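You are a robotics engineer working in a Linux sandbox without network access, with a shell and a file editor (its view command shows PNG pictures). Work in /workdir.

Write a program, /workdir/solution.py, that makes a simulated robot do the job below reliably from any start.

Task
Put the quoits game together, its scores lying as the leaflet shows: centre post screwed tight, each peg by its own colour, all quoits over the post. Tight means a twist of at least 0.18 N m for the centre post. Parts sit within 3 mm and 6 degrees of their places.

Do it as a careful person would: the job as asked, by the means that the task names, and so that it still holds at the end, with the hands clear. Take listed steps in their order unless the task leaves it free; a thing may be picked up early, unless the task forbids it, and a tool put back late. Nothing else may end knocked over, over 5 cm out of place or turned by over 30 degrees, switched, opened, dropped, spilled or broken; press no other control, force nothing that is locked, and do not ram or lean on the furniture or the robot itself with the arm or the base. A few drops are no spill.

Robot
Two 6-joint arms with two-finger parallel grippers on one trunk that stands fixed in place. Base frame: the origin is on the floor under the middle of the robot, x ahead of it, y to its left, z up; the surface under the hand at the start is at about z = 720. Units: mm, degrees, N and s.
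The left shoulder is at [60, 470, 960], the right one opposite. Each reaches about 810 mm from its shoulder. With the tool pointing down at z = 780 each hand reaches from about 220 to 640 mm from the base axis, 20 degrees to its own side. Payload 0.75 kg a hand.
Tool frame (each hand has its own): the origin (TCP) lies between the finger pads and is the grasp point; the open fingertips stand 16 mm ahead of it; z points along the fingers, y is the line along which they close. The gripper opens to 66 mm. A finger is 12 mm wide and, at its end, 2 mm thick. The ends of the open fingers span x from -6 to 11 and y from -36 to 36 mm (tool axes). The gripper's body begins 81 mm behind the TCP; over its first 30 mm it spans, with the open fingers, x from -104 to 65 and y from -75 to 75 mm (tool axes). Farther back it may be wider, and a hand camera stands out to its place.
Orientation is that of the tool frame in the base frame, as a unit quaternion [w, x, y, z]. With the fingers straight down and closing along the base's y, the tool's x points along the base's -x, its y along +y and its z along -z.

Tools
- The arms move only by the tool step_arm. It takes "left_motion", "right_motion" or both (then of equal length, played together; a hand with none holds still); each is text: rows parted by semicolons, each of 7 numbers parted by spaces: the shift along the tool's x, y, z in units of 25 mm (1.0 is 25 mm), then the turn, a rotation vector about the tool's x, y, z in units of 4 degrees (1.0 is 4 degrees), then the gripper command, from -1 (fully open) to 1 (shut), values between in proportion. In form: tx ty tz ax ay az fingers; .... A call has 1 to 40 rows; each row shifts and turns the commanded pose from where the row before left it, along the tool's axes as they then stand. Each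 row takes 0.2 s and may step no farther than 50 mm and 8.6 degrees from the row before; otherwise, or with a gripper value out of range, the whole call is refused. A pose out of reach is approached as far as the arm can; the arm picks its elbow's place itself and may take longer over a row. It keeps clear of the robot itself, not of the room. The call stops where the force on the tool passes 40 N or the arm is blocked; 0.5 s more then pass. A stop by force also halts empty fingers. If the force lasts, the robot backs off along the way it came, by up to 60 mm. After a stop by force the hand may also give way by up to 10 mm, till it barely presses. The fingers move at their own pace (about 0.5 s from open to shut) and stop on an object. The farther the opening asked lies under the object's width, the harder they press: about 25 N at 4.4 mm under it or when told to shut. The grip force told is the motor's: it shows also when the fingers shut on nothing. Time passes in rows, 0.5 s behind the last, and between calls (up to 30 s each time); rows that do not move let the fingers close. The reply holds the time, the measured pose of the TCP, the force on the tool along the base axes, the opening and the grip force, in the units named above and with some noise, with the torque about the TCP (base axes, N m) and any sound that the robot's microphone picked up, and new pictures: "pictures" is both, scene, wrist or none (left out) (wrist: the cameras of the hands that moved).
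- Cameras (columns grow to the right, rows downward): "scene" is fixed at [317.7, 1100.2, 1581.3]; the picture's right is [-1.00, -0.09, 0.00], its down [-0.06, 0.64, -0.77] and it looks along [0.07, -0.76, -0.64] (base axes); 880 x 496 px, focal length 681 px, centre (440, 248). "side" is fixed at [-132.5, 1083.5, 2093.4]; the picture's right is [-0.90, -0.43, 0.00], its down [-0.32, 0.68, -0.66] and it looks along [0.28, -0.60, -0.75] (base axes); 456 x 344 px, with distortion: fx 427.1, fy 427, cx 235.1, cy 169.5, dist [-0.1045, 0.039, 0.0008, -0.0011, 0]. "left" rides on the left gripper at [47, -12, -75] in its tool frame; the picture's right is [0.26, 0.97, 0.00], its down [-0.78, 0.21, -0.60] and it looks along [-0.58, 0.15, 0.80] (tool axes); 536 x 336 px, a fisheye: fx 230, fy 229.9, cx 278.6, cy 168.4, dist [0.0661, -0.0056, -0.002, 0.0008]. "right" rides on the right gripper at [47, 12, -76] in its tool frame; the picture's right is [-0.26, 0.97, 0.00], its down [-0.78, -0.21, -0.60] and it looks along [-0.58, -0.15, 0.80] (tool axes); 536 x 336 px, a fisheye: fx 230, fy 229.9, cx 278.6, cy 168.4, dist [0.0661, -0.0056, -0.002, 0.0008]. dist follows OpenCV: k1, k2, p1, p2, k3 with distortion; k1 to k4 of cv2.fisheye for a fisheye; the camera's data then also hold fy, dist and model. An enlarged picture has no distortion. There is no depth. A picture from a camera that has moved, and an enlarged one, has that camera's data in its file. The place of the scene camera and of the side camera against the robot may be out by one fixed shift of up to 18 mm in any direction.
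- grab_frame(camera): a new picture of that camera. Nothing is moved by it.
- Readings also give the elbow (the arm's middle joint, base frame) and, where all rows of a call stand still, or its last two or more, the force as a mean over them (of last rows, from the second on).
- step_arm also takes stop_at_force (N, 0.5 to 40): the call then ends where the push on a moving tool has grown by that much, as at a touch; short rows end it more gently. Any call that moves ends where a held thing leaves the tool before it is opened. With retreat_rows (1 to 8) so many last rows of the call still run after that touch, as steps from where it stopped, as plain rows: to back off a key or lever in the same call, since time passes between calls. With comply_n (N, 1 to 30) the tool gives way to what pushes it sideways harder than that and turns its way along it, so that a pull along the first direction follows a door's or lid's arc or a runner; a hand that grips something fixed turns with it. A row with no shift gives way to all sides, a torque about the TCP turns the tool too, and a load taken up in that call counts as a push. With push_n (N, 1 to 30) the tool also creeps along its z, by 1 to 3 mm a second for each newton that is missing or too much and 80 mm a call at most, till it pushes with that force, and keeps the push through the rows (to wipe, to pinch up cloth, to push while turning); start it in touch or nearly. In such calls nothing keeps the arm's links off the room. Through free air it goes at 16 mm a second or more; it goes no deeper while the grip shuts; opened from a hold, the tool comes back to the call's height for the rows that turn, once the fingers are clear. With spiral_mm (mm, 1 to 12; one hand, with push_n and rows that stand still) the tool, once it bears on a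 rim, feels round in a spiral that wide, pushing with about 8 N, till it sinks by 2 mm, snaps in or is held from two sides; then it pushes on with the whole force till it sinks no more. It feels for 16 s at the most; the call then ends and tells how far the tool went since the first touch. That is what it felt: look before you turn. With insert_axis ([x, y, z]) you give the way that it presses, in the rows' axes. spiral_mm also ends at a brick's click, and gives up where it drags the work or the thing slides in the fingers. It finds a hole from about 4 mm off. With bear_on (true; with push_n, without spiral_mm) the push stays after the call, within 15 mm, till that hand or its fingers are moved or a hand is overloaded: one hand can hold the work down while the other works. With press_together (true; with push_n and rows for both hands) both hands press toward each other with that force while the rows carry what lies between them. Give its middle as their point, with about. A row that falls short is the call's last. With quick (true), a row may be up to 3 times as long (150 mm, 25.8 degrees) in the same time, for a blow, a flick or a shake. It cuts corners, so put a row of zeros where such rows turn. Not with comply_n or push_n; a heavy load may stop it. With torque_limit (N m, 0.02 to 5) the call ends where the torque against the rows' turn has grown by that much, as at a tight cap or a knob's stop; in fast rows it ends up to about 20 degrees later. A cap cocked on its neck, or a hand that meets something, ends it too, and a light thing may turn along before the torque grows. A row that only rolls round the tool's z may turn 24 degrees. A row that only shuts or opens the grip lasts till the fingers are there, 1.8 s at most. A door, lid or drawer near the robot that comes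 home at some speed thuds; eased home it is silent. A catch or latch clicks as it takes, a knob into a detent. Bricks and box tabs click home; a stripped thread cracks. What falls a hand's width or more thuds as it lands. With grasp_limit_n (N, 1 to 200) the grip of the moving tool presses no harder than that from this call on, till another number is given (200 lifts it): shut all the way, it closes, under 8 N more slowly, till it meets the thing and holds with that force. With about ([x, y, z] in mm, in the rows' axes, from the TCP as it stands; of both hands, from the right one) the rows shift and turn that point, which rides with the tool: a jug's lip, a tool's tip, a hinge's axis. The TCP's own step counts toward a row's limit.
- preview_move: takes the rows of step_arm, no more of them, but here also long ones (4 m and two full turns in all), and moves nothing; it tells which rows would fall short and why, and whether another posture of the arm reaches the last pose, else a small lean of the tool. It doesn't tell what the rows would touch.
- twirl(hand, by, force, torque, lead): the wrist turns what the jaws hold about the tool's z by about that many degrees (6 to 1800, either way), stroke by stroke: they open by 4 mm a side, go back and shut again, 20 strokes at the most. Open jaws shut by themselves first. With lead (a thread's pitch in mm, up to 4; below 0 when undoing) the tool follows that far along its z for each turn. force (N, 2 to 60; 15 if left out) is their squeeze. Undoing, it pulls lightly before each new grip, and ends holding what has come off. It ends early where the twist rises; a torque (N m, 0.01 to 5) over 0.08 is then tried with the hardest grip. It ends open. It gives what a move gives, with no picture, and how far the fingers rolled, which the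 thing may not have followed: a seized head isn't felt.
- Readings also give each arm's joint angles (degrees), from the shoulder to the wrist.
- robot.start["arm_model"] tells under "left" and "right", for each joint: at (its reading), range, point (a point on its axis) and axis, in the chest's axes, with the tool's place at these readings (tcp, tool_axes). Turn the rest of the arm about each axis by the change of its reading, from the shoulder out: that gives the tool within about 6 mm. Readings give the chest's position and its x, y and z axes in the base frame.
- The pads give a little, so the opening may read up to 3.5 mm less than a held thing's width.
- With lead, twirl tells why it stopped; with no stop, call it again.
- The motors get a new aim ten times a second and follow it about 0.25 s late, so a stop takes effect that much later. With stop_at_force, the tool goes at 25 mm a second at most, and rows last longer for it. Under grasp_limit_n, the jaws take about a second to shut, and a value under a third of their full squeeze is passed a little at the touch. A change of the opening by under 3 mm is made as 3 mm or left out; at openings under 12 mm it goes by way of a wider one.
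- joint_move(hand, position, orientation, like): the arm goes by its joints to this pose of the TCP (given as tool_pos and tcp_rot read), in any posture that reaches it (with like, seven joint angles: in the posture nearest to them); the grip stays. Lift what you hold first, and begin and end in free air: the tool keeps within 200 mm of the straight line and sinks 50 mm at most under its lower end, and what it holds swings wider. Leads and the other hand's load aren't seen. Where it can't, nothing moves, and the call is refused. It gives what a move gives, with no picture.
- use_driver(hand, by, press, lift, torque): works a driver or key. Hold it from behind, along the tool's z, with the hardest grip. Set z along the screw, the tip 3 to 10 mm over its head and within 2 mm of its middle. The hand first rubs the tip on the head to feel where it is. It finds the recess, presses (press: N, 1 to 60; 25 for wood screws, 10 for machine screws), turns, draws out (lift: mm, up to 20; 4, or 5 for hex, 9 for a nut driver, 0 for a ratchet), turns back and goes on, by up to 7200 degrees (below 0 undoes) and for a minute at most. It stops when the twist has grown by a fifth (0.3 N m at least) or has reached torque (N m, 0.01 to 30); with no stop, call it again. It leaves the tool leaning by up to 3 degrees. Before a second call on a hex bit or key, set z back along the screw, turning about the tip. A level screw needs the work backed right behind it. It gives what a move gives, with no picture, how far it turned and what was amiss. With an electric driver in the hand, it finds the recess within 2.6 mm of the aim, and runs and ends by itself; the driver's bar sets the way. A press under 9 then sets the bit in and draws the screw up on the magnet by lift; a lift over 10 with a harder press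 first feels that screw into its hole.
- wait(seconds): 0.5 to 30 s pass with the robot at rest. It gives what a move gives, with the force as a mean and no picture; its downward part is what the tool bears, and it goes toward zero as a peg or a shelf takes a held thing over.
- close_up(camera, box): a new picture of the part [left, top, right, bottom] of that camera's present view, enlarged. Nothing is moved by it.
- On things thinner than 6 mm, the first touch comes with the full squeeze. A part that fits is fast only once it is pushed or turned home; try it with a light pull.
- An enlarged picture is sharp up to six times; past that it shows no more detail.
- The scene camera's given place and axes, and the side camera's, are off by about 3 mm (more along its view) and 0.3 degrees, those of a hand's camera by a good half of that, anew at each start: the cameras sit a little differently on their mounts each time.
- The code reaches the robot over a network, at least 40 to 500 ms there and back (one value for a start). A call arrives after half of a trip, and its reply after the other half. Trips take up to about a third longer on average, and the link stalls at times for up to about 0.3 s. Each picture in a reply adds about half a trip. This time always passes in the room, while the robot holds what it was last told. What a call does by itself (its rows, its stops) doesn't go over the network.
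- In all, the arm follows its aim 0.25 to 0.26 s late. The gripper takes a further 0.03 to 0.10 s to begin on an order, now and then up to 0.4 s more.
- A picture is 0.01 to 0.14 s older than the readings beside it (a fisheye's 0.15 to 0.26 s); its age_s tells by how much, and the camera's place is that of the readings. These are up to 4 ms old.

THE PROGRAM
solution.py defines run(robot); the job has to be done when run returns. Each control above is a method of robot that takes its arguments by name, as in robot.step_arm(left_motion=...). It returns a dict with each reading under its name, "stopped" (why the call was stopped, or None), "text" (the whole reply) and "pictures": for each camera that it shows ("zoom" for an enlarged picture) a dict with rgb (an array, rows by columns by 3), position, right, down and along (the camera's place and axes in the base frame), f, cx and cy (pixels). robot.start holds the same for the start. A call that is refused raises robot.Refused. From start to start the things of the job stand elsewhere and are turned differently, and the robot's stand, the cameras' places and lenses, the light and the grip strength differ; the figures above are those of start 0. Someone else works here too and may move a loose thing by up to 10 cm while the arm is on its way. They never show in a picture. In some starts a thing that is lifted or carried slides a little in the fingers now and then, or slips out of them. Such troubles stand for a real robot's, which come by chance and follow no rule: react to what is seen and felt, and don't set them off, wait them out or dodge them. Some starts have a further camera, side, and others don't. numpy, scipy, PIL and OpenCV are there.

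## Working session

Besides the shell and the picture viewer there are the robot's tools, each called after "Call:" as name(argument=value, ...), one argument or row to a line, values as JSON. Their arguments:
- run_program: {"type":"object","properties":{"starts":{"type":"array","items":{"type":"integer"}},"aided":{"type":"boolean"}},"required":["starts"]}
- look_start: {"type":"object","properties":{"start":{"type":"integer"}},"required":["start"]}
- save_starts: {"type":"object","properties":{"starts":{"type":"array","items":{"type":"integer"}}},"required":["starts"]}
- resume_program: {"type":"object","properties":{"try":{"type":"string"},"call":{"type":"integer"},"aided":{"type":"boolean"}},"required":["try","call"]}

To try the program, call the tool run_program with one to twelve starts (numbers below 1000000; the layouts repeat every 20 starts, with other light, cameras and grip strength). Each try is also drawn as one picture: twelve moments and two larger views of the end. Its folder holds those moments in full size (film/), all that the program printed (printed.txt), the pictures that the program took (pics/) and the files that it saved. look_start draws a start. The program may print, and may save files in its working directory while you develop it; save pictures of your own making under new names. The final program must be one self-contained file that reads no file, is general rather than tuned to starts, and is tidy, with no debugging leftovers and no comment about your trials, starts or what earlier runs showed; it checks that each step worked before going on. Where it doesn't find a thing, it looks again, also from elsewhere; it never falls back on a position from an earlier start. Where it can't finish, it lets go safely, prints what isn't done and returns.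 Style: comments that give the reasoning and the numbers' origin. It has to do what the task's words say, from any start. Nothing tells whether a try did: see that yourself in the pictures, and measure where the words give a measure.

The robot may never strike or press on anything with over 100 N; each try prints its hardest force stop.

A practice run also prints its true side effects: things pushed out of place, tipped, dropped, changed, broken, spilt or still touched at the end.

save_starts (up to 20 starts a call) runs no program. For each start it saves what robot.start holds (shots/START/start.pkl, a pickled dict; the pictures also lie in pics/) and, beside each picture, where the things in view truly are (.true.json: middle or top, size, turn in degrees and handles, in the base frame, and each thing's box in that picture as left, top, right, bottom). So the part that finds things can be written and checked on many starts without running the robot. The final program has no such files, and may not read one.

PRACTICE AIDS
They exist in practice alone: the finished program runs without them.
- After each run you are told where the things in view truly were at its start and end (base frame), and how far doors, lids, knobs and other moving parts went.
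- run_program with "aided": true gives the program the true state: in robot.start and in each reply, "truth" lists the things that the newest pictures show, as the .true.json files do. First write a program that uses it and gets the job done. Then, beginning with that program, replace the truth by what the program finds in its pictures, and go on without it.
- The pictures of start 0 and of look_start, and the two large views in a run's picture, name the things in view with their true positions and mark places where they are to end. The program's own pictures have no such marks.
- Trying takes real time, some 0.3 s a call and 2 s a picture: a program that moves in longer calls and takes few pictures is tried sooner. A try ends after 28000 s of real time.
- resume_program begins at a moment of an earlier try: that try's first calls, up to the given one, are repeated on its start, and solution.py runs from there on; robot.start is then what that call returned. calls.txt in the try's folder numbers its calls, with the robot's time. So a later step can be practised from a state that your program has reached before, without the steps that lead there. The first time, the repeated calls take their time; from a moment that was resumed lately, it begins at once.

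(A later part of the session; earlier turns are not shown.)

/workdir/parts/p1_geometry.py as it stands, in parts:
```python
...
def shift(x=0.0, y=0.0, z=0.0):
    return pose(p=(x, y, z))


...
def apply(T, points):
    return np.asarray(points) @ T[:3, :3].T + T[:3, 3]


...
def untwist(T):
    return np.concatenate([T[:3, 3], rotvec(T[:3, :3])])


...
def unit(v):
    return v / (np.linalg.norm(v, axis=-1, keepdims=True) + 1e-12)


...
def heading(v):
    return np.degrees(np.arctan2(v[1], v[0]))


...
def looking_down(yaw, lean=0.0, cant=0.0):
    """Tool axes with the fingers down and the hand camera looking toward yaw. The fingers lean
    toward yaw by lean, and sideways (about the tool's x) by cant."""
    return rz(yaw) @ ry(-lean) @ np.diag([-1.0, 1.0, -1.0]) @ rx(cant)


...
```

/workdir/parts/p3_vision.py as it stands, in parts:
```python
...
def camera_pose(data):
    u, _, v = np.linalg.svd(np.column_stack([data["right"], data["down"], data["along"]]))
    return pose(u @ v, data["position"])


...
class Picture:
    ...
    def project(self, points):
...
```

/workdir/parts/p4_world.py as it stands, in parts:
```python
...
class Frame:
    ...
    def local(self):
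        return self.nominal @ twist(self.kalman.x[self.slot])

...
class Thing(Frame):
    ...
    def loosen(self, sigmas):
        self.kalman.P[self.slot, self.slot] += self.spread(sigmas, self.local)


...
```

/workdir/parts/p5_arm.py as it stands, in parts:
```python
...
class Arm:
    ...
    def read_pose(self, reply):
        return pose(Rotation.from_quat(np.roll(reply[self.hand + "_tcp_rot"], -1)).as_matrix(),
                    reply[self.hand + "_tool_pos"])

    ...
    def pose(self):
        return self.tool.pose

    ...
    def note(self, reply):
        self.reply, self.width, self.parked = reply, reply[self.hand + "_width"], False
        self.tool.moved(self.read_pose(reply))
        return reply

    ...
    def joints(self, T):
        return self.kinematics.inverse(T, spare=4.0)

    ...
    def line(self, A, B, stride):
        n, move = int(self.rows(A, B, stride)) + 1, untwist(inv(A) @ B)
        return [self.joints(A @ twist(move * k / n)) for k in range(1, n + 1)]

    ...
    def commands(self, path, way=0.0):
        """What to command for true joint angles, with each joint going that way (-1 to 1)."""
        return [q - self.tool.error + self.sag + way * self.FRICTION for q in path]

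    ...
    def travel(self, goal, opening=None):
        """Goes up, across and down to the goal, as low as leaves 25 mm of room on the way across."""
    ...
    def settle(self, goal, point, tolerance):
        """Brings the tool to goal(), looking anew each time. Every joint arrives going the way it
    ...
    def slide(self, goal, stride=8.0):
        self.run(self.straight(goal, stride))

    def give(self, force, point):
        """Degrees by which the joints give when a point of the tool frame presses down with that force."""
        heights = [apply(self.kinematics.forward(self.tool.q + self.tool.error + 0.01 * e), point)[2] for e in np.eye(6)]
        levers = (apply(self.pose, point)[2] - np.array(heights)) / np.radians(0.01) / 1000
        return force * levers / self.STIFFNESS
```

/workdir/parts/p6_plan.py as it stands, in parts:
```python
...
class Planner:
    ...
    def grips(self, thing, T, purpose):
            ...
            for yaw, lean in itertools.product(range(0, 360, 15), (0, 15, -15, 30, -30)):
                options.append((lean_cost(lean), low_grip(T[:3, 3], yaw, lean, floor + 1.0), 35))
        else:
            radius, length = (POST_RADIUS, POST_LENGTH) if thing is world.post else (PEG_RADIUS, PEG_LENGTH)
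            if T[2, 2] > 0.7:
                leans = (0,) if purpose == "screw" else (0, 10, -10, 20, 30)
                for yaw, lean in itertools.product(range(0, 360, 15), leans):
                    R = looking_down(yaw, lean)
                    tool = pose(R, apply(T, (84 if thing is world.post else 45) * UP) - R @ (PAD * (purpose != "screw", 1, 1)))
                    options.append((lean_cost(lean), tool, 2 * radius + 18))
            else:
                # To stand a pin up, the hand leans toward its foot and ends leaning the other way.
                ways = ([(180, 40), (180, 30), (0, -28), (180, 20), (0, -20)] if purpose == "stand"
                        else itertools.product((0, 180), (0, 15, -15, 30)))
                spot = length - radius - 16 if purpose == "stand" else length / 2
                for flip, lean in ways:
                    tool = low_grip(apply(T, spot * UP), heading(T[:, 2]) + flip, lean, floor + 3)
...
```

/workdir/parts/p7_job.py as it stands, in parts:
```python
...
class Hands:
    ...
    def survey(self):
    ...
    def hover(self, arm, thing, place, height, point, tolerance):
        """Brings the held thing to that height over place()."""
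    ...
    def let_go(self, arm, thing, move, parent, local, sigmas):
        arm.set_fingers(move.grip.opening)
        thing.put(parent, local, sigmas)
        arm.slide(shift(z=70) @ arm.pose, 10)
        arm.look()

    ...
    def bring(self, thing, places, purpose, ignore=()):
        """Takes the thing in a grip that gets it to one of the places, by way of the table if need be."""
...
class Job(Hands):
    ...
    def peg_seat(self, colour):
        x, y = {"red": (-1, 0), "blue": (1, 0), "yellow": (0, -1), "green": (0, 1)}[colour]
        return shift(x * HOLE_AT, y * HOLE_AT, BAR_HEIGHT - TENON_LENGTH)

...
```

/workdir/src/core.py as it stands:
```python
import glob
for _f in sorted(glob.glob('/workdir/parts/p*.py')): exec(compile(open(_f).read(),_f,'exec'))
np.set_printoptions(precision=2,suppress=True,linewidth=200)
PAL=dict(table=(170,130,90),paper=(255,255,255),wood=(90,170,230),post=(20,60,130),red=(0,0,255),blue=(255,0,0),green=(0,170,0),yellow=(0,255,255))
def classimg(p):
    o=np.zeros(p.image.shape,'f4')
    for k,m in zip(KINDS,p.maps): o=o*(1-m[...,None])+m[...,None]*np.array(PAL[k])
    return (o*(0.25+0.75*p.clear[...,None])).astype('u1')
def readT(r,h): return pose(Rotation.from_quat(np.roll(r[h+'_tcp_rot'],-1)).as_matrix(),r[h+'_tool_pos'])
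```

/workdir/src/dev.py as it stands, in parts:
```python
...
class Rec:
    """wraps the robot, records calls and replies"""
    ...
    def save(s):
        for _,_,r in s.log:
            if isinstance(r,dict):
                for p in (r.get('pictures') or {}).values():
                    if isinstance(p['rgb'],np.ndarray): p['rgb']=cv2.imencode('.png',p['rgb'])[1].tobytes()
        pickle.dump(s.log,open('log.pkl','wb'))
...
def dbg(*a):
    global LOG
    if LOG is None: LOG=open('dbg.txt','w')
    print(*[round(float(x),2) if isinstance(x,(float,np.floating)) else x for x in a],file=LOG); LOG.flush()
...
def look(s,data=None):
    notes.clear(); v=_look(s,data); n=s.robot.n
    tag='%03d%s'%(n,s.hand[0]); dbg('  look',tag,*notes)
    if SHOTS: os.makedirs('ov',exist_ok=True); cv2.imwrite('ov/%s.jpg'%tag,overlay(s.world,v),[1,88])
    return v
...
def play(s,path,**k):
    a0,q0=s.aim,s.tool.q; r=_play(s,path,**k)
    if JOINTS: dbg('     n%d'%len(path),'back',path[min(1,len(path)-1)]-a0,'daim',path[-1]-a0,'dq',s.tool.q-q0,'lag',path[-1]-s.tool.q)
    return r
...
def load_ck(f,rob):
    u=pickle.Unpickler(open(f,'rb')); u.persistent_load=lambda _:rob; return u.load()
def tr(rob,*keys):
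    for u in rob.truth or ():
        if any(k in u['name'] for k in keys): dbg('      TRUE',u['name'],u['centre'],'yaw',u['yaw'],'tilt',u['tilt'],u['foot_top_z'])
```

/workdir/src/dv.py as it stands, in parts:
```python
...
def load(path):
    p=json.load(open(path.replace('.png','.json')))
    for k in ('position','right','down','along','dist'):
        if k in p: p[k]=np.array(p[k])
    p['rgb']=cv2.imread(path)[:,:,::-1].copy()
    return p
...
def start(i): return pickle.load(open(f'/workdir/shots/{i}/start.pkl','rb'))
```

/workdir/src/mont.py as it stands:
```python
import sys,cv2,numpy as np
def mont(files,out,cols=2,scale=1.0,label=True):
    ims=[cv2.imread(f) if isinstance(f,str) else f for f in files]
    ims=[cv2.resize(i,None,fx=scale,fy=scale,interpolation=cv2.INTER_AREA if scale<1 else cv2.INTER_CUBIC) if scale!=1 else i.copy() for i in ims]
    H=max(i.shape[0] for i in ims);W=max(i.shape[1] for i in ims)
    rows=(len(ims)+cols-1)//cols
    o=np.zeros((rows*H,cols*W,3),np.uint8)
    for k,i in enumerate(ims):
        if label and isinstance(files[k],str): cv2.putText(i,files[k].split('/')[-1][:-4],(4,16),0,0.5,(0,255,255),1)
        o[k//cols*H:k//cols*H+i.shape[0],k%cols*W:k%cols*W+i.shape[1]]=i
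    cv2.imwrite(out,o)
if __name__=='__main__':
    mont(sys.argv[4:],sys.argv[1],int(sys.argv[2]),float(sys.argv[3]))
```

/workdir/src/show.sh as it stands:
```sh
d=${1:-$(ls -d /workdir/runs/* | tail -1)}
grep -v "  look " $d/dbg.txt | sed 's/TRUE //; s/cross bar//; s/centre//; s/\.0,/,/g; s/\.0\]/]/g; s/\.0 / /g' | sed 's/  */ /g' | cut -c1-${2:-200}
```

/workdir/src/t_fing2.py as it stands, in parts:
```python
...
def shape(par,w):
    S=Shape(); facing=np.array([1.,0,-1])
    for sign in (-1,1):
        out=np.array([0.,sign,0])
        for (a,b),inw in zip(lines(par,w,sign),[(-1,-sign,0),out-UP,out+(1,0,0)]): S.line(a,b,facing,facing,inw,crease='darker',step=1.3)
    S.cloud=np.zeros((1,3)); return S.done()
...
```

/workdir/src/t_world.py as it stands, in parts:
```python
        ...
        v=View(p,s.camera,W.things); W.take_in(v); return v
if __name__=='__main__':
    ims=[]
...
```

View /workdir/v/a.png

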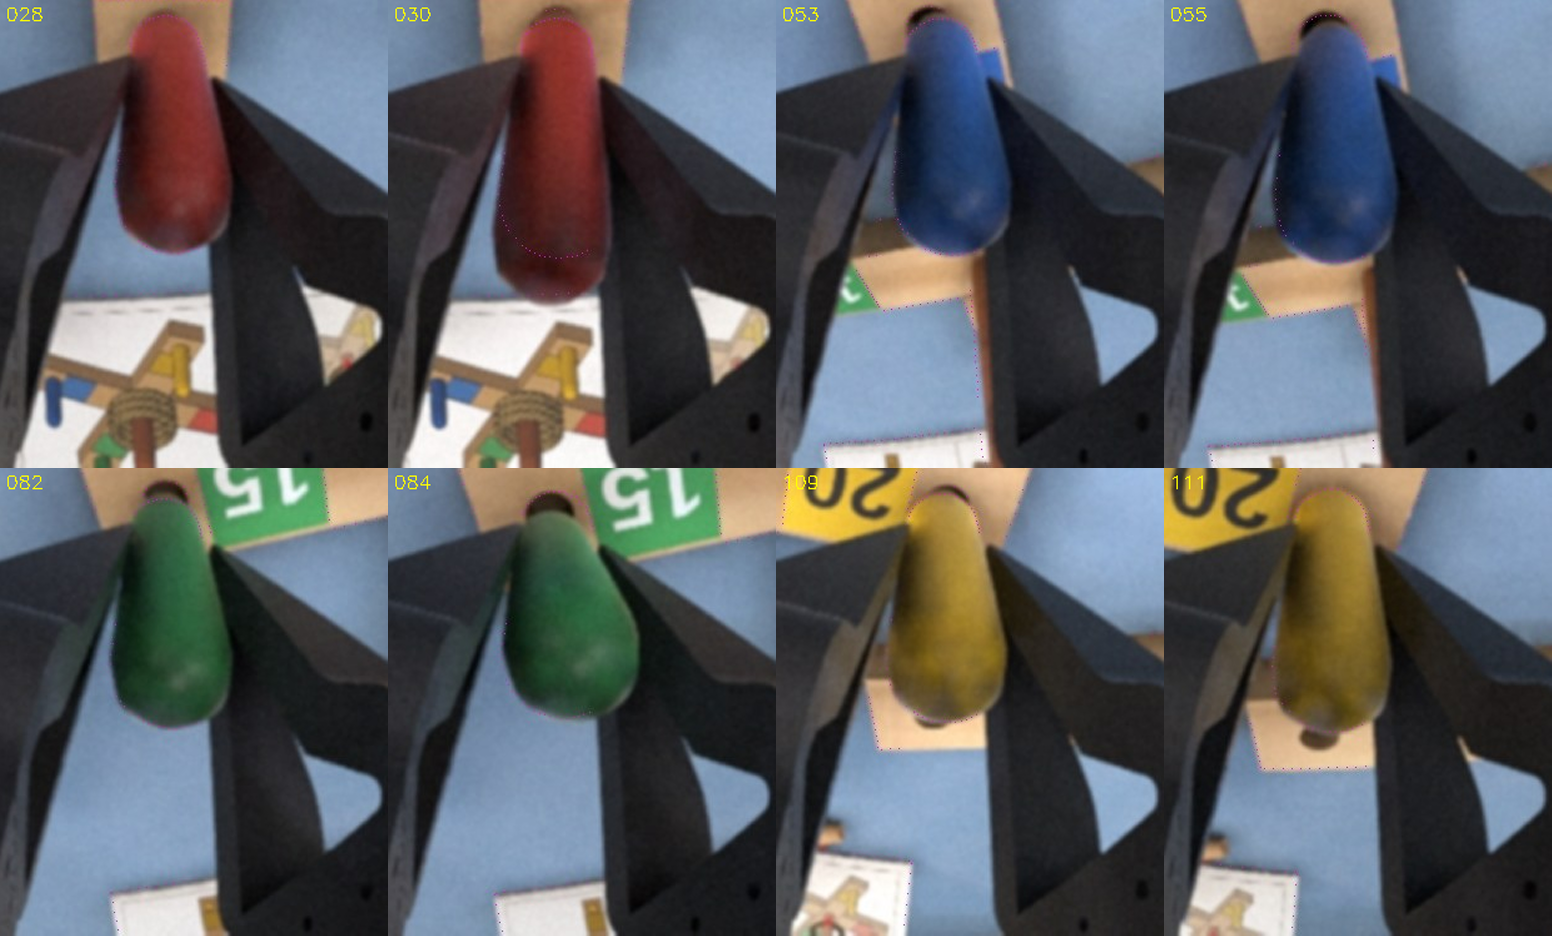

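```bash
cd /workdir && sed -i 's/84 if thing is world.post else 45/84 if thing is world.post else 42/' parts/p6_plan.py && cat > solution.py <<'E'
import sys; sys.path.insert(0,'/workdir/src')
from dev import *
def run(robot):
    rob=Rec(robot)
    try: go(rob)
    finally: rob.save()
def extra(r): return [l for l in r['text'].split('\n') if l[:4] not in ('left','righ','ches','cloc')]
def go(rob):
    J=load_ck('/workdir/runs/011_start0/ck_127.pkl',rob); W=J.world; arm=J.arms[0]; post,lower=W.post,W.lower
    for a in J.arms: a.sag=a.lag-a.sense*a.FRICTION
    for colour,off in zip(COLOURS,[(1.5,0),(0,1.5),(-1.5,0),(0,-1.5)]):
        peg=W.pegs[colour]
        move = J.bring(peg, lambda: [lower.pose @ J.peg_seat(colour) @ pose(rz(a)) for a in range(0, 360, 15)], "fit")
        arm, seat = move.arm, inv(lower.pose) @ move.place
        tr(rob,colour)
        axes=move.grip.tool[:3,:3]
        def at(tag):
            peg.loosen((0.3, 0.1, 0.5, 0.5, 2, 0)); lower.loosen((.3,.3,0,0,0,.1)); arm.look(); e=untwist(inv(lower.pose @ seat) @ peg.pose)
            dbg(tag, e[:3]@axes*(1,1,-1), e[3:]@axes,'inhand',untwist(peg.local@move.grip.tool),arm.reply['left_contact_force']); tr(rob,colour)
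        for trial in range(4):
            sgn=(-1)**trial
            f=axes[:,1]*sgn; d=axes[:,:2]@off*(trial==0)
            def place(ahead,height,tilt): return lower.pose@seat@pose(rot(np.cross(UP,f)*tilt),d+f*ahead+height*UP)
            def tool(*a): return place(*a)@inv(peg.local)
            if trial==0: J.hover(arm, peg, lambda: place(-3,0,12), 23, (0, 0, 0), 0.9)
            else: arm.settle(lambda: tool(-3,23,12), apply(peg.local,(0,0,0)), 0.9)
            at('over')
            arm.slide(tool(-3,12.5,12),2); at('dip')
            arm.slide(tool(3,10.5,12),0.8); at('sweep')
            path=[arm.joints(tool(3-2*s,10.5-s,12*(1-s))) for s in np.linspace(0,1,11)]
            arm.run(arm.commands(path+path[-1:],np.clip((path[-1]-path[0])/0.4,-1,1))); at('straight')
            if (inv(lower.pose@seat)@peg.pose)[2,3]<13: break
            arm.slide(shift(z=10)@arm.pose,3)
        else: return
        d=0*UP
        arm.slide(tool(0,-1,0),2); at('down')
        a0=arm.aim
        for F in (8,16,24):
            arm.play(list(np.linspace(arm.aim,a0+arm.give(F,apply(peg.local,(0,0,0))),4))); at('press%d'%F); dbg(extra(arm.reply))
        arm.play(list(np.linspace(arm.aim,arm.tool.q+arm.sag,4))); at('ease')
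        J.let_go(arm, peg, move, lower, seat, (1, 1, 5, 2, 2, 1))
        dbg("seated", untwist(inv(seat) @ peg.local)); tr(rob,colour,'lower')
E
```

```text
(no output)
```

Call:
resume_program(
  try="011_start0",
  call=127,
  aided=true,
)

```text
start 0: the program ran to its end; ended at 491 s after 168 calls; force stops 0; side effects: none; picture: runs/017_start0/film.png
truly, at the start (base frame, mm): lower cross bar middle [369.0, 209.0, 739.0], turned 39.0 degrees; upper cross bar middle [477.0, -68.0, 732.0], turned 92.0 degrees; red quoit peg middle [531.0, 349.0, 772.0], turned -91.0 degrees; blue quoit peg middle [532.0, 453.0, 772.0], turned -91.0 degrees; green quoit peg middle [530.0, 297.0, 772.0], turned -91.0 degrees; yellow quoit peg middle [531.0, 401.0, 772.0], turned -91.0 degrees; rope quoit middle [300.0, -295.0, 727.0], turned -121.0 degrees; rope quoit middle [420.0, -275.0, 727.0], turned -90.0 degrees; rope quoit middle [560.0, -363.0, 727.0], turned 111.0 degrees; centre post middle [328.0, 406.0, 733.0], turned 123.0 degrees
truly, at the end (base frame, mm): lower cross bar middle [404.0, 194.0, 739.0], turned 162.0 degrees; upper cross bar middle [404.0, 194.0, 732.0], turned -107.0 degrees; red quoit peg middle [516.0, 157.0, 770.0], turned -34.0 degrees; blue quoit peg middle [292.0, 232.0, 770.0], turned 146.0 degrees; green quoit peg middle [368.0, 82.0, 770.0], turned -137.0 degrees; yellow quoit peg middle [438.0, 307.0, 770.0], turned -98.0 degrees; rope quoit middle [300.0, -295.0, 727.0], turned -121.0 degrees; rope quoit middle [420.0, -275.0, 727.0], turned -90.0 degrees; rope quoit middle [560.0, -363.0, 727.0], turned 111.0 degrees; centre post middle [404.0, 194.0, 799.0], turned 71.0 degrees; leaflet middle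 [765.0, 44.0, 853.0], turned -103.0 degrees
```

```bash
cd /workdir && bash src/show.sh "" 330 | grep -v "err \|^\[\]\|closed\|^lift" | awk '/quoit peg/ && !/TAKE/{sub(/.*quoit peg/,""); printf "%s", " | " $0; next} {printf "\n%s", $0}' | sed 's/ yaw [-0-9]* / /; s/\[[0-9]*, [0-9]*\]$//'; tail -3 $(ls -d runs/* | tail -1)/printed.txt
```

```text
TAKE red peg left 0 [ 0.05 -2.46 50.01 -127.23 -127.23 0.71] [ 14.27 39.5 86.3 -0. 54.19 -75.73]
in hand [-1.21 -0.08 -0.77 -0.56 -0.76 0.01] |  [527, 349, 812] tilt 0 
over [ 1.36 -3.73 22.23] [12.1 -0.26 -0.02] inhand [-1.02 0.11 -0.38 -0.81 -0.23 0. ] [-2.6, 0.8, 1] |  [516, 163, 794] tilt 12 
dip [ 1.09 -3.65 15.13] [12.09 -0.32 -0.16] inhand [-0.98 0.12 -0.5 -0.84 -0.5 0.01] [-9.3, 5.5, 4.8] |  [516, 163, 786] tilt 12 
sweep [-0.37 -1.95 14. ] [13.25 0.43 0.36] inhand [-0.89 0.2 -0.84 -0.04 0.23 -0. ] [-9, 3.2, 4.6] |  [520, 164, 785] tilt 14 
straight [-0.79 0.7 10.5 ] [-0.04 -0.71 0.39] inhand [-0.83 0.24 -1.17 0.26 -0.07 -0. ] [7.7, -5.1, 2.1] |  [516, 159, 782] tilt 1 
down [-1.24 0.51 5.61] [0.14 2.53 0.02] inhand [-1.03 0.22 -1.56 0.56 2.66 -0.02] [-9.3, 6.8, 10] |  [518, 157, 777] tilt 4 
press8 [-1.07 0.62 5.09] [0.12 3.82 0.01] inhand [-1.13 0.24 -1.76 0.58 4.22 -0.03] [-1.3, 1, 15.1] |  [519, 157, 777] tilt 6 
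press16 [-1. 0.54 -2.67] [ 0.17 0.57 -0.07] inhand [-0.95 0.31 -2.56 0.52 0.32 -0. ] [0.5, -1.3, 15.4] |  [516, 158, 770] tilt 1 
press24 [-0.06 0.49 -8.18] [ 0.19 0.77 -0.09] inhand [-0.95 0.31 -2.56 0.52 0.32 -0. ] [5.2, -4.4, 18.8] |  [516, 158, 770] tilt 0 
ease [ 0.09 0.33 -7.92] [ 0.26 0.94 -0.1 ] inhand [-0.94 0.31 -2.56 0.52 0.32 -0. ] [-12.2, 8.3, 6.2] |  [516, 158, 770] tilt 0 
seated [ 0.8 -0.64 -3.32 0.32 -0.22 0. ]
 lower [403, 194, 739] tilt 0 [720, 758] |  [516, 158, 770] yaw -33 tilt 0 
TAKE blue peg left 0 [ 0.69 2.43 49.99 109.38 -142.55 -0.2 ] [ 1.08 37.09 90.94 -0. 51.97 76.08]
in hand [ 0.43 0.32 -0.77 0.88 -1.6 -0. ] |  [528, 453, 812] tilt 1 
over [ 0.86 -1.35 22.88] [12.09 0.19 0.05] inhand [ 1.18 0.27 -1.98 0.72 -2.02 -0.01] [2.5, -0.8, 3.1] |  [295, 235, 794] tilt 12 
dip [ 1.05 -2.35 15.05] [12.08 1.14 -0.04] inhand [ 1.14 0.23 -2.09 0.37 -1.06 -0. ] [-0.9, 1.9, 8.8] |  [294, 233, 786] tilt 13 
sweep [-1.6 -0.09 11.71] [12.45 0.56 0.02] inhand [ 1.15 0.18 -2.14 0.49 -0.42 0. ] [-2.1, -1.2, 9.9] |  [298, 233, 783] tilt 13 
straight [0.97 0.26 9.9 ] [ 0.67 1.77 -0.94] inhand [ 1.23 0.07 -1.69 1.38 1.73 0.02] [0.6, -4.1, 2.1] |  [293, 231, 782] tilt 1 
down [-1.16 1.01 0.17] [-0.97 -1.79 0.03] inhand [ 1.13 0.14 -2.23 0.46 -0.39 0. ] [-1.8, -1.1, 10.9] |  [292, 232, 771] tilt 1 
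press8 [-1.06 1.05 -0.86] [-1.13 -1.99 -0.2 ] inhand [ 1.19 0.18 -2.52 0.36 -0.48 -0. ] [-0.2, 0.2, 16.8] |  [292, 232, 770] tilt 1 
press16 [-1.02 1.08 -1.1 ] [-0.86 -1.89 -0.47] inhand [ 1.14 0.24 -3.07 0.67 -0.32 0. ] [0.4, -2.1, 17.3] |  [292, 232, 770] tilt 0 
press24 [ 0.46 0.81 -3.83] [-0.56 -0.46 -0.39] inhand [ 0.69 0.22 -3.4 0.82 0.84 0.01] [2.8, -3.6, 17.1] |  [292, 232, 770] tilt 0 
ease [ 1.85 0.01 -2.24] [ 0.24 1.49 -0.53] inhand [ 0.35 0.18 -4.88 1.64 2.8 0.02] [-2, 0.3, 9.2] |  [292, 232, 770] tilt 0 
seated [-0.99 1.05 -4.17 0.63 0.66 -0. ]
 lower [404, 194, 739] tilt 0 [720, 758] |  [292, 232, 770] yaw 146 tilt 0 
TAKE green peg left 0 [ 2.57 0.04 49.98 0. -179.5 0.49] [19.75 42.23 80.84 -0. 56.93 19.75]
in hand [ 0.01 0.25 0.39 0.69 -2.67 0.02] |  [528, 299, 812] tilt 2 
over [-0.81 -3.11 22.76] [11.92 0.45 0.05] inhand [ 0.35 0.22 -0.01 0.71 -2.94 0.02] [1.1, -1.5, 1.7] |  [371, 86, 794] tilt 12 
dip [-1.4 -2.61 15.7 ] [11.81 2.18 0.25] inhand [ 0.24 0.22 -0.56 0.5 -0.7 0.01] [3.4, -3, 6.6] |  [373, 85, 786] tilt 13 
sweep [-2.24 -1.69 15.23] [12.7 0.02 0.39] inhand [ 0.21 0.24 -0.67 0.42 -0.49 0.01] [3.7, -5.8, 5.2] |  [373, 86, 785] tilt 13 
straight [-2.54 0.39 10.79] [0.11 0.49 0.92] inhand [ 0.13 0.25 -0.85 0.72 0.52 0. ] [-0.3, -0.9, -1.4] |  [369, 81, 781] tilt 2 
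down [-2.47 0.08 3.72] [ 0. -0.11 -0.11] inhand [ 0.06 0.24 -0.78 0.94 0.79 0. ] [0.4, -2, 7.9] |  [368, 81, 774] tilt 1 
press8 [-2.2 0.28 -0.88] [-0.29 -1.17 -0.33] inhand [ 0.17 0.26 -0.81 0.76 -0.35 0.01] [2.1, -3.5, 10.9] |  [367, 82, 770] tilt 0 
press16 [-2.24 0.28 -1.09] [-0.3 -1.12 -0.46] inhand [ 0.11 0.27 -1.14 0.75 -0.31 0.01] [1.2, -2.2, 17.2] |  [367, 82, 770] tilt 0 
press24 [ 0.84 0.28 -8.32] [-0.31 -0.43 -0.51] inhand [ 0.12 0.27 -1.14 0.74 -0.31 0.01] [4.4, -7.9, 16.9] |  [367, 82, 770] tilt 0 
ease [ 0.88 0.33 -8.4 ] [-0.43 -0.38 -0.7 ] inhand [ 0.12 0.27 -1.13 0.74 -0.3 0.01] [-1.9, 0.3, 6.5] |  [367, 82, 770] tilt 0 
seated [ 1.76 -0.06 -3.07 0.06 -0.28 -0. ]
 lower [404, 194, 739] tilt 0 [720, 758] |  [367, 82, 770] yaw -137 tilt 0 
TAKE yellow peg left 0 [ 2.51 -0.01 50. 0. -179.94 -0.08] [ 7.75 38.07 88.82 -0. 53.11 7.75]
in hand [-0.05 0.03 1.08 0.39 -4.51 -0. ] |  [527, 402, 812] tilt 4 
over [-0.4 -4.54 23.23] [11.88 0.19 0.02] inhand [ 0.94 0.07 0.16 -0.4 -5.86 -0.01] [1.7, 0, 1.7] |  [444, 309, 794] tilt 12 
dip [ 1.01 -4.28 15.94] [11.87 0.66 0.12] inhand [ 0.97 0.07 -0.06 -0.36 -5.82 -0.01] [-0.7, 1.2, 9.6] |  [443, 310, 786] tilt 12 
sweep [-1.78 -3.68 13.77] [13.04 2.07 0.27] inhand [ 1.83 0.04 1.46 0.14 -2.86 -0. ] [1.3, -1.3, 13.2] |  [449, 310, 785] tilt 18 
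straight [-1.46 0.66 8.5 ] [-0.05 2.38 0.83] inhand [ 1.82 -0. 0.95 -0.04 -0.2 -0. ] [-0.9, 0.6, -1.3] |  [446, 305, 781] tilt 12 
down [-2.85 0.46 7.45] [-0.66 0.57 0.06] inhand [ 1.94 -0.05 0.89 -0.5 1.06 0. ] [1.2, -1.2, 12.8] |  [446, 305, 780] tilt 12 
press8 [-2.16 0.46 8.28] [-0.94 1.74 0.02] inhand [ 1.78 -0.12 -0.43 -0.85 2.61 0. ] [2.6, -0.1, 17] |  [446, 304, 780] tilt 12 
press16 [1.48 0.91 1.23] [-1.2 1.13 0.03] inhand [ 1.72 -0.1 -1.39 -1.04 1.02 -0. ] [3, -2.2, 15.4] |  [442, 306, 776] tilt 5 
press24 [ 4.62 1.01 -4.72] [-1.23 1.79 0.23] inhand [ 1.72 -0.1 -1.38 -1.04 1.02 -0. ] [5.4, -2.4, 11.1] |  [438, 307, 770] tilt 0 
ease [ 4.59 1. -5.11] [-1.26 1.76 0.34] inhand [ 1.72 -0.1 -1.38 -1.04 1.02 -0. ] [-0.5, -0.5, 7.3] |  [438, 307, 770] tilt 0 
seated [-1.35 0.22 -2.32 -0. 0.18 0. ]
 lower [404, 194, 739] tilt 0 [720, 758] |  [438, 307, 770] yaw -98 tilt 0 
```

```bash
cd /workdir && cp solution.py src/exp_tilt.py && tail -1 runs/016_start0/calls.txt && cat > solution.py <<'E'
import sys; sys.path.insert(0,'/workdir/src')
from dev import *
def run(robot):
    rob=Rec(robot)
    J=load_ck('/workdir/runs/011_start0/ck_127.pkl',rob); W=J.world; arm=J.arms[0]
    for a in J.arms: a.sag=a.lag-a.sense*a.FRICTION
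    arm.note(robot.start); arm.command=arm.read_pose(robot.start)
    for tag,p,yaw,lean in (('peg',(274,73,730),-60,-15),('hole',(368,82,744),-60,-15),('hole2',(368,82,744),-60,10),('rack',(531,349,744),0,25)):
        R=looking_down(yaw,lean); arm.travel(pose(R,np.array(p)-60*R[:,2]),66); v=arm.look()
        u=v.picture.project(apply(inv(arm.camera.pose),np.array(p,float)))
        b=[int(u[0]-90),max(0,int(u[1]-56))]; b+=[b[0]+180,b[1]+112]
        z=rob.close_up(camera='left',box=b)['pictures']['zoom']; cv2.imwrite(tag+'.png',z['rgb'][...,::-1]); print(tag,z['f'],z['rgb'].shape,np.linalg.norm(arm.camera.pose[:3,3]-p))
E
```

```text
241 481.1 s grab_frame
```

Call:
resume_program(
  try="016_start0",
  call=241,
)

```text
start 0: the program ran to its end; ended at 499 s after 13 calls; force stops 0; side effects: qt blue on the floor; picture: runs/018_start0/film.png
truly, at the start (base frame, mm): lower cross bar middle [369.0, 209.0, 739.0], turned 39.0 degrees; upper cross bar middle [477.0, -68.0, 732.0], turned 92.0 degrees; red quoit peg middle [531.0, 349.0, 772.0], turned -91.0 degrees; blue quoit peg middle [532.0, 453.0, 772.0], turned -91.0 degrees; green quoit peg middle [530.0, 297.0, 772.0], turned -91.0 degrees; yellow quoit peg middle [531.0, 401.0, 772.0], turned -91.0 degrees; rope quoit middle [300.0, -295.0, 727.0], turned -121.0 degrees; rope quoit middle [420.0, -275.0, 727.0], turned -90.0 degrees; rope quoit middle [560.0, -363.0, 727.0], turned 111.0 degrees; centre post middle [328.0, 406.0, 733.0], turned 123.0 degrees
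truly, at the end (base frame, mm): lower cross bar middle [402.0, 194.0, 739.0], turned 162.0 degrees; upper cross bar middle [402.0, 194.0, 732.0], turned -108.0 degrees; red quoit peg middle [673.0, 187.0, 730.0], turned -160.0 degrees; blue quoit peg middle [-437.0, 317.0, 10.0], turned 80.0 degrees; green quoit peg middle [274.0, 73.0, 730.0], turned -152.0 degrees; yellow quoit peg middle [440.0, 305.0, 774.0], turned -106.0 degrees; rope quoit middle [300.0, -295.0, 727.0], turned -121.0 degrees; rope quoit middle [420.0, -275.0, 727.0], turned -90.0 degrees; rope quoit middle [560.0, -363.0, 727.0], turned 111.0 degrees; centre post middle [402.0, 194.0, 799.0], turned 71.0 degrees; leaflet middle [765.0, 44.0, 853.0], turned -103.0 degrees
peg 591.9 (536, 536, 3) 145.24050570907585
hole 601.1 (536, 536, 3) 149.1873952069619
hole2 607.2 (536, 536, 3) 140.5066571663462
rack 589.1 (536, 536, 3) 151.0138462635076
```

```bash
cd /workdir && d=$(ls -d runs/* | tail -1); head -5 $d/printed.txt; python3 src/mont.py v/a.png 2 1 $d/peg.png $d/hole.png $d/hole2.png $d/rack.png
```

```text
peg 591.9 (536, 536, 3) 145.24050570907585
hole 601.1 (536, 536, 3) 149.1873952069619
hole2 607.2 (536, 536, 3) 140.5066571663462
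rack 589.1 (536, 536, 3) 151.0138462635076
```

View /workdir/v/a.png

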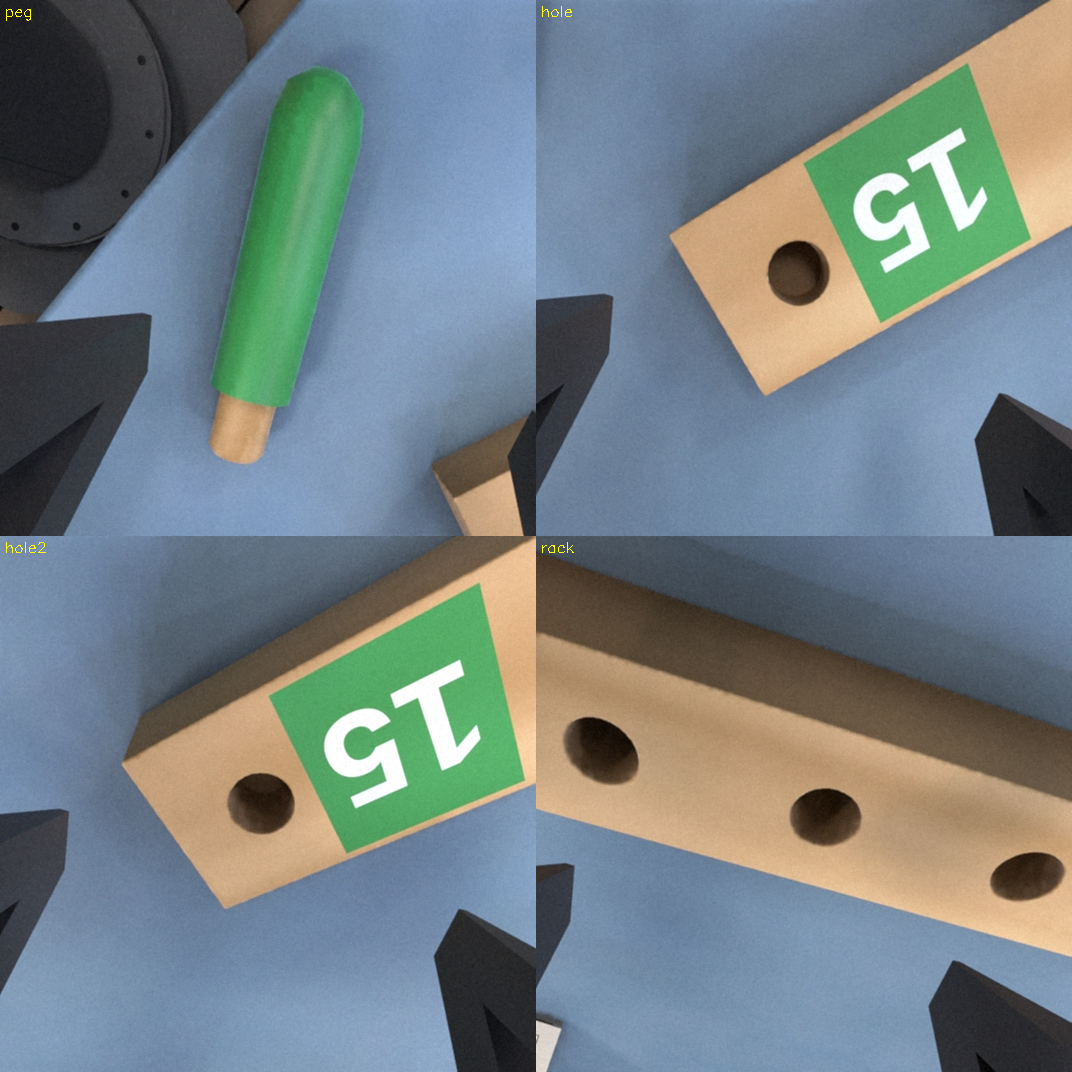

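```bash
cd /workdir && d=runs/018_start0; ls $d/pics | head -20; cat > src/t_prof.py <<'E'
import sys; sys.path.insert(0,'/workdir/src')
from core import *
import json,glob
from scipy.optimize import least_squares
def profile(fpng,mask_fn,R,L,c0,yaw0,out):
    js=json.load(open(fpng[:-4]+'.json')); im=cv2.imread(fpng)[...,::-1].astype('f4'); 
    C=camera_pose(js); f,cx,cy=js['f'],js['cx'],js['cy']
    m=mask_fn(cv2.GaussianBlur(im,(0,0),0.8)); S=4
    m=cv2.resize(m.astype('f4'),None,fx=S,fy=S,interpolation=cv2.INTER_CUBIC)>0
    cs=cv2.findContours(m.astype('u1'),cv2.RETR_EXTERNAL,cv2.CHAIN_APPROX_NONE)[0]
    c=[k for k in cs if cv2.pointPolygonTest(k,(268.*S,268.*S),False)>0][0][:,0]; px=(c+0.5)/S
    rays=unit(np.column_stack([(px-(cx,cy))/f,np.ones(len(px))]))@C[:3,:3].T; eye=C[:3,3]
    def rz_(p):
        ax=rz(p[3])@ry(p[4])@np.array([1.,0,0]); o=p[:3]
        n=unit(np.cross(rays,ax)); r=(eye-o)@n.T
        w=np.cross(rays,n); s=((eye-o)*w).sum(1)/(w@ax)
        return r,s
    # side fit
    p=np.array([*c0,yaw0,0.])
    for it in range(4):
        r,s=rz_(p); s0,s1=s.min(),s.max(); k=(s>s0+24)&(s<s1-24)
        p=least_squares(lambda p:np.concatenate([abs(rz_(p)[0][k])-R,0.01*(p-np.array([*c0,yaw0,0.]))]),p).x
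    r,s=rz_(p); print(p,'len',s.max()-s.min())
    img=np.full((700,2400,3),255,'u1'); sc=22
    for g in range(0,106): cv2.line(img,(20+g*sc,0),(20+g*sc,700),(200,200,200) if g%5 else (120,120,120),1); (g%5==0) and cv2.putText(img,str(g),(22+g*sc,20),0,.6,(0,0,0))
    for g in range(-14,15): cv2.line(img,(0,350+g*sc),(2400,350+g*sc),(200,200,200) if g%5 else (120,120,120),1)
    for a,b in zip(r,s-s.min()): cv2.circle(img,(int(20+b*sc),int(350+a*sc)),1,(0,0,255),-1)
    cv2.imwrite(out,img)
if __name__=='__main__':
    f=sorted(glob.glob('runs/018_start0/pics/*zoom.png'))[0]
    profile(f,lambda im:(np.maximum(im[...,1],im[...,0])-im[...,2])-2,10,86,(274,73,730),28,'v/a.png')
E
python3 src/t_prof.py
```

```text
278_left.json
278_left.png
282_left.json
282_left.png
283_zoom.json
283_zoom.png
285_left.json
285_left.png
286_zoom.json
286_zoom.png
288_left.json
288_left.png
289_zoom.json
289_zoom.png
291_left.json
291_left.png
292_zoom.json
292_zoom.png
[274.  73. 730.  28.   0.] len 21.30091945280385
```

View /workdir/v/a.png

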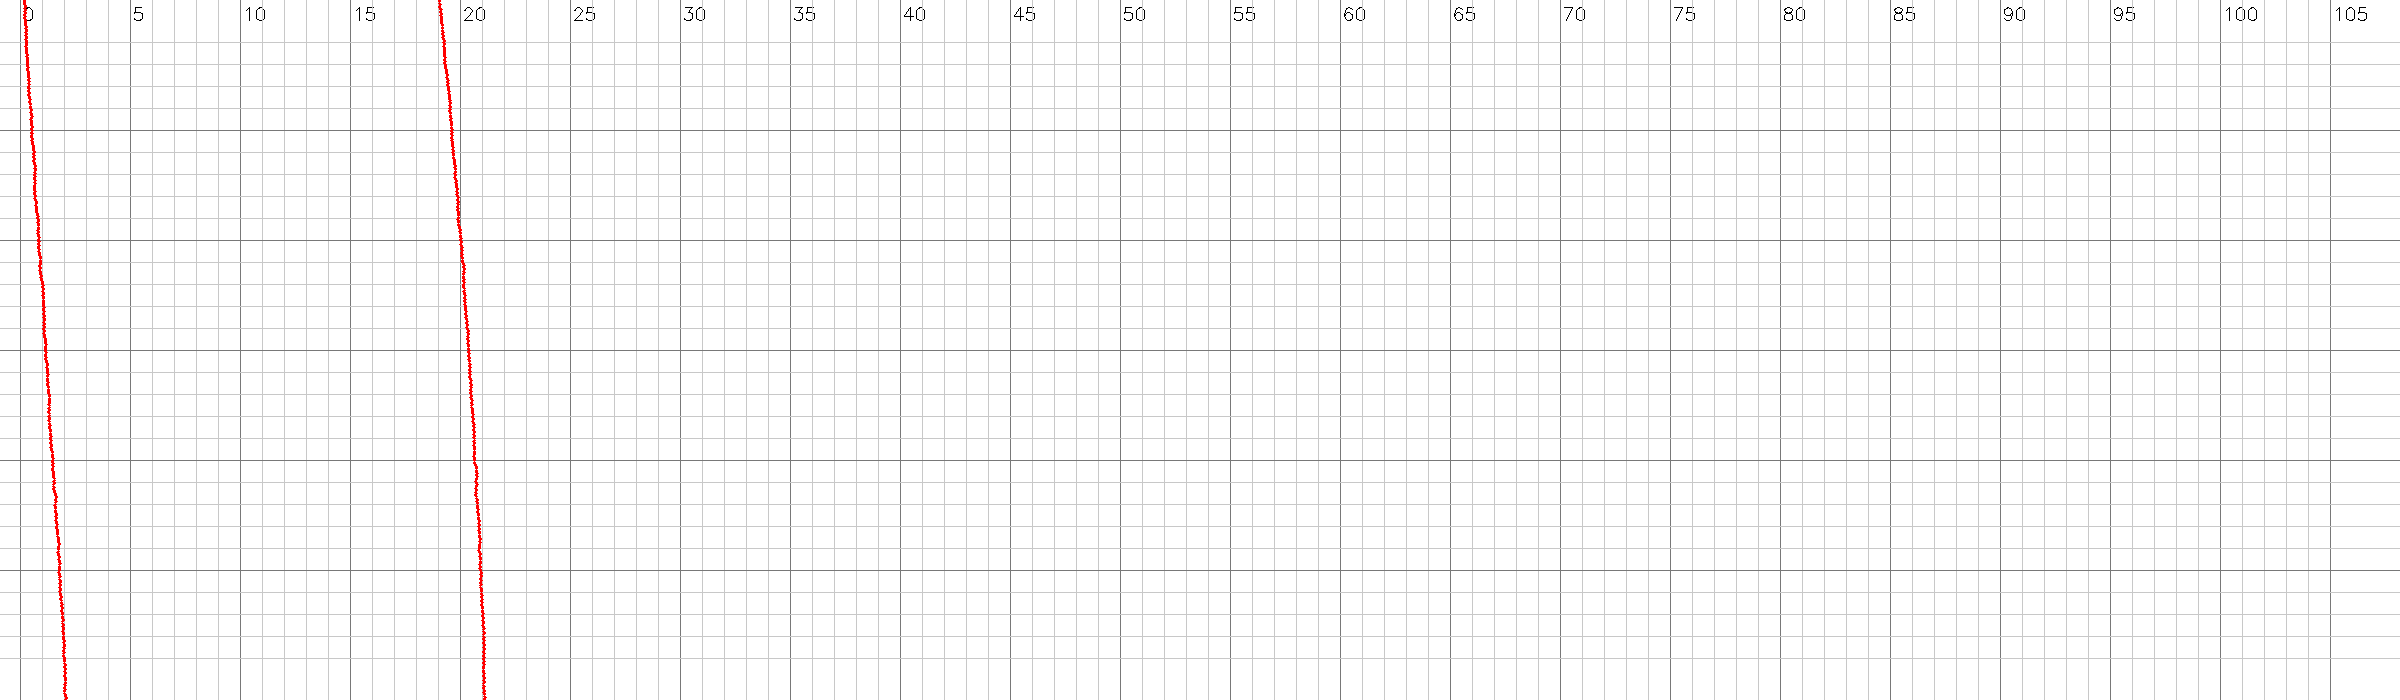

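```bash
cd /workdir && cat > solution.py <<'E'
import sys; sys.path.insert(0,'/workdir/src')
from dev import *
def run(robot):
    rob=Rec(robot)
    if 'arm_model' in robot.start and robot.start['clock']<1:
        J=Job(rob); J.survey(); arm=J.arms[0]; t=J.world.post; todo=[(apply(t.pose,t.shape.middle),y) for y in (heading(t.pose[:,2])%180-90,heading(t.pose[:,2])%180-180)]
    else:
        J=load_ck('/workdir/runs/011_start0/ck_127.pkl',rob); W=J.world; arm=J.arms[0]
        for a in J.arms: a.sag=a.lag-a.sense*a.FRICTION
        arm.note(robot.start); arm.command=arm.read_pose(robot.start); todo=[((274,73,730),28),((274,73,730),-62)]
    for p,yaw in todo:
        p=np.array(p,float); T=pose(looking_down(yaw,-25)); T[:3,3]=p+140*UP-(T@arm.camera.local)[:3,3]
        arm.travel(T,66); v=arm.look()
        u=v.picture.project(apply(inv(arm.camera.pose),p))
        b=[int(u[0]-100),max(0,int(u[1]-100))]; b+=[b[0]+200,b[1]+200]
        z=rob.close_up(camera='left',box=b)['pictures']['zoom']; print(z['f'],z['rgb'].shape,p,yaw)
E
```

```text
(no output)
```

Call:
resume_program(
  try="016_start0",
  call=241,
)

```text
start 0: the program ran to its end; ended at 493 s after 7 calls; force stops 0; side effects: qt blue on the floor; picture: runs/019_start0/film.png
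truly, at the start (base frame, mm): lower cross bar middle [369.0, 209.0, 739.0], turned 39.0 degrees; upper cross bar middle [477.0, -68.0, 732.0], turned 92.0 degrees; red quoit peg middle [531.0, 349.0, 772.0], turned -91.0 degrees; blue quoit peg middle [532.0, 453.0, 772.0], turned -91.0 degrees; green quoit peg middle [530.0, 297.0, 772.0], turned -91.0 degrees; yellow quoit peg middle [531.0, 401.0, 772.0], turned -91.0 degrees; rope quoit middle [300.0, -295.0, 727.0], turned -121.0 degrees; rope quoit middle [420.0, -275.0, 727.0], turned -90.0 degrees; rope quoit middle [560.0, -363.0, 727.0], turned 111.0 degrees; centre post middle [328.0, 406.0, 733.0], turned 123.0 degrees
truly, at the end (base frame, mm): lower cross bar middle [402.0, 194.0, 739.0], turned 162.0 degrees; upper cross bar middle [402.0, 194.0, 732.0], turned -108.0 degrees; red quoit peg middle [673.0, 187.0, 730.0], turned -160.0 degrees; blue quoit peg middle [-437.0, 317.0, 10.0], turned 80.0 degrees; green quoit peg middle [274.0, 73.0, 730.0], turned -152.0 degrees; yellow quoit peg middle [440.0, 305.0, 774.0], turned -106.0 degrees; rope quoit middle [300.0, -295.0, 727.0], turned -121.0 degrees; rope quoit middle [420.0, -275.0, 727.0], turned -90.0 degrees; rope quoit middle [560.0, -363.0, 727.0], turned 111.0 degrees; centre post middle [402.0, 194.0, 799.0], turned 71.0 degrees
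489.4 (536, 536, 3) [274.  73. 730.] 28
493.7 (536, 536, 3) [274.  73. 730.] -62
```

Call:
run_program(
  starts=[0],
  aided=true,
)

```text
start 0: the program ran to its end; ended at 45 s after 24 calls; force stops 0; side effects: none; picture: runs/020_start0/film.png
truly, at the start (base frame, mm): lower cross bar middle [369.0, 209.0, 739.0], turned 39.0 degrees; upper cross bar middle [477.0, -68.0, 732.0], turned 92.0 degrees; red quoit peg middle [531.0, 349.0, 772.0], turned -91.0 degrees; blue quoit peg middle [532.0, 453.0, 772.0], turned -91.0 degrees; green quoit peg middle [530.0, 297.0, 772.0], turned -91.0 degrees; yellow quoit peg middle [531.0, 401.0, 772.0], turned -91.0 degrees; rope quoit middle [300.0, -295.0, 727.0], turned -121.0 degrees; rope quoit middle [420.0, -275.0, 727.0], turned -90.0 degrees; rope quoit middle [560.0, -363.0, 727.0], turned 111.0 degrees; centre post middle [328.0, 406.0, 733.0], turned 123.0 degrees
truly, at the end (base frame, mm): lower cross bar middle [369.0, 209.0, 739.0], turned 39.0 degrees; upper cross bar middle [477.0, -68.0, 732.0], turned 92.0 degrees; red quoit peg middle [531.0, 349.0, 772.0], turned -91.0 degrees; blue quoit peg middle [532.0, 453.0, 772.0], turned -91.0 degrees; green quoit peg middle [530.0, 297.0, 772.0], turned -91.0 degrees; yellow quoit peg middle [531.0, 401.0, 772.0], turned -91.0 degrees; rope quoit middle [300.0, -295.0, 727.0], turned -121.0 degrees; rope quoit middle [420.0, -275.0, 727.0], turned -90.0 degrees; rope quoit middle [560.0, -363.0, 727.0], turned 111.0 degrees; centre post middle [328.0, 406.0, 733.0], turned 123.0 degrees
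501.1 (536, 536, 3) [321.27 407.27 731.88] 34.068790786935324
492.4 (536, 536, 3) [321.27 407.27 731.88] -55.931209213064676
```

```bash
cd /workdir && ls -d runs/* | tail -2; python3 src/mont.py v/a.png 4 0.8 runs/019_start0/pics/*zoom.png runs/020_start0/pics/*zoom.png
```

```text
runs/019_start0
runs/020_start0
```

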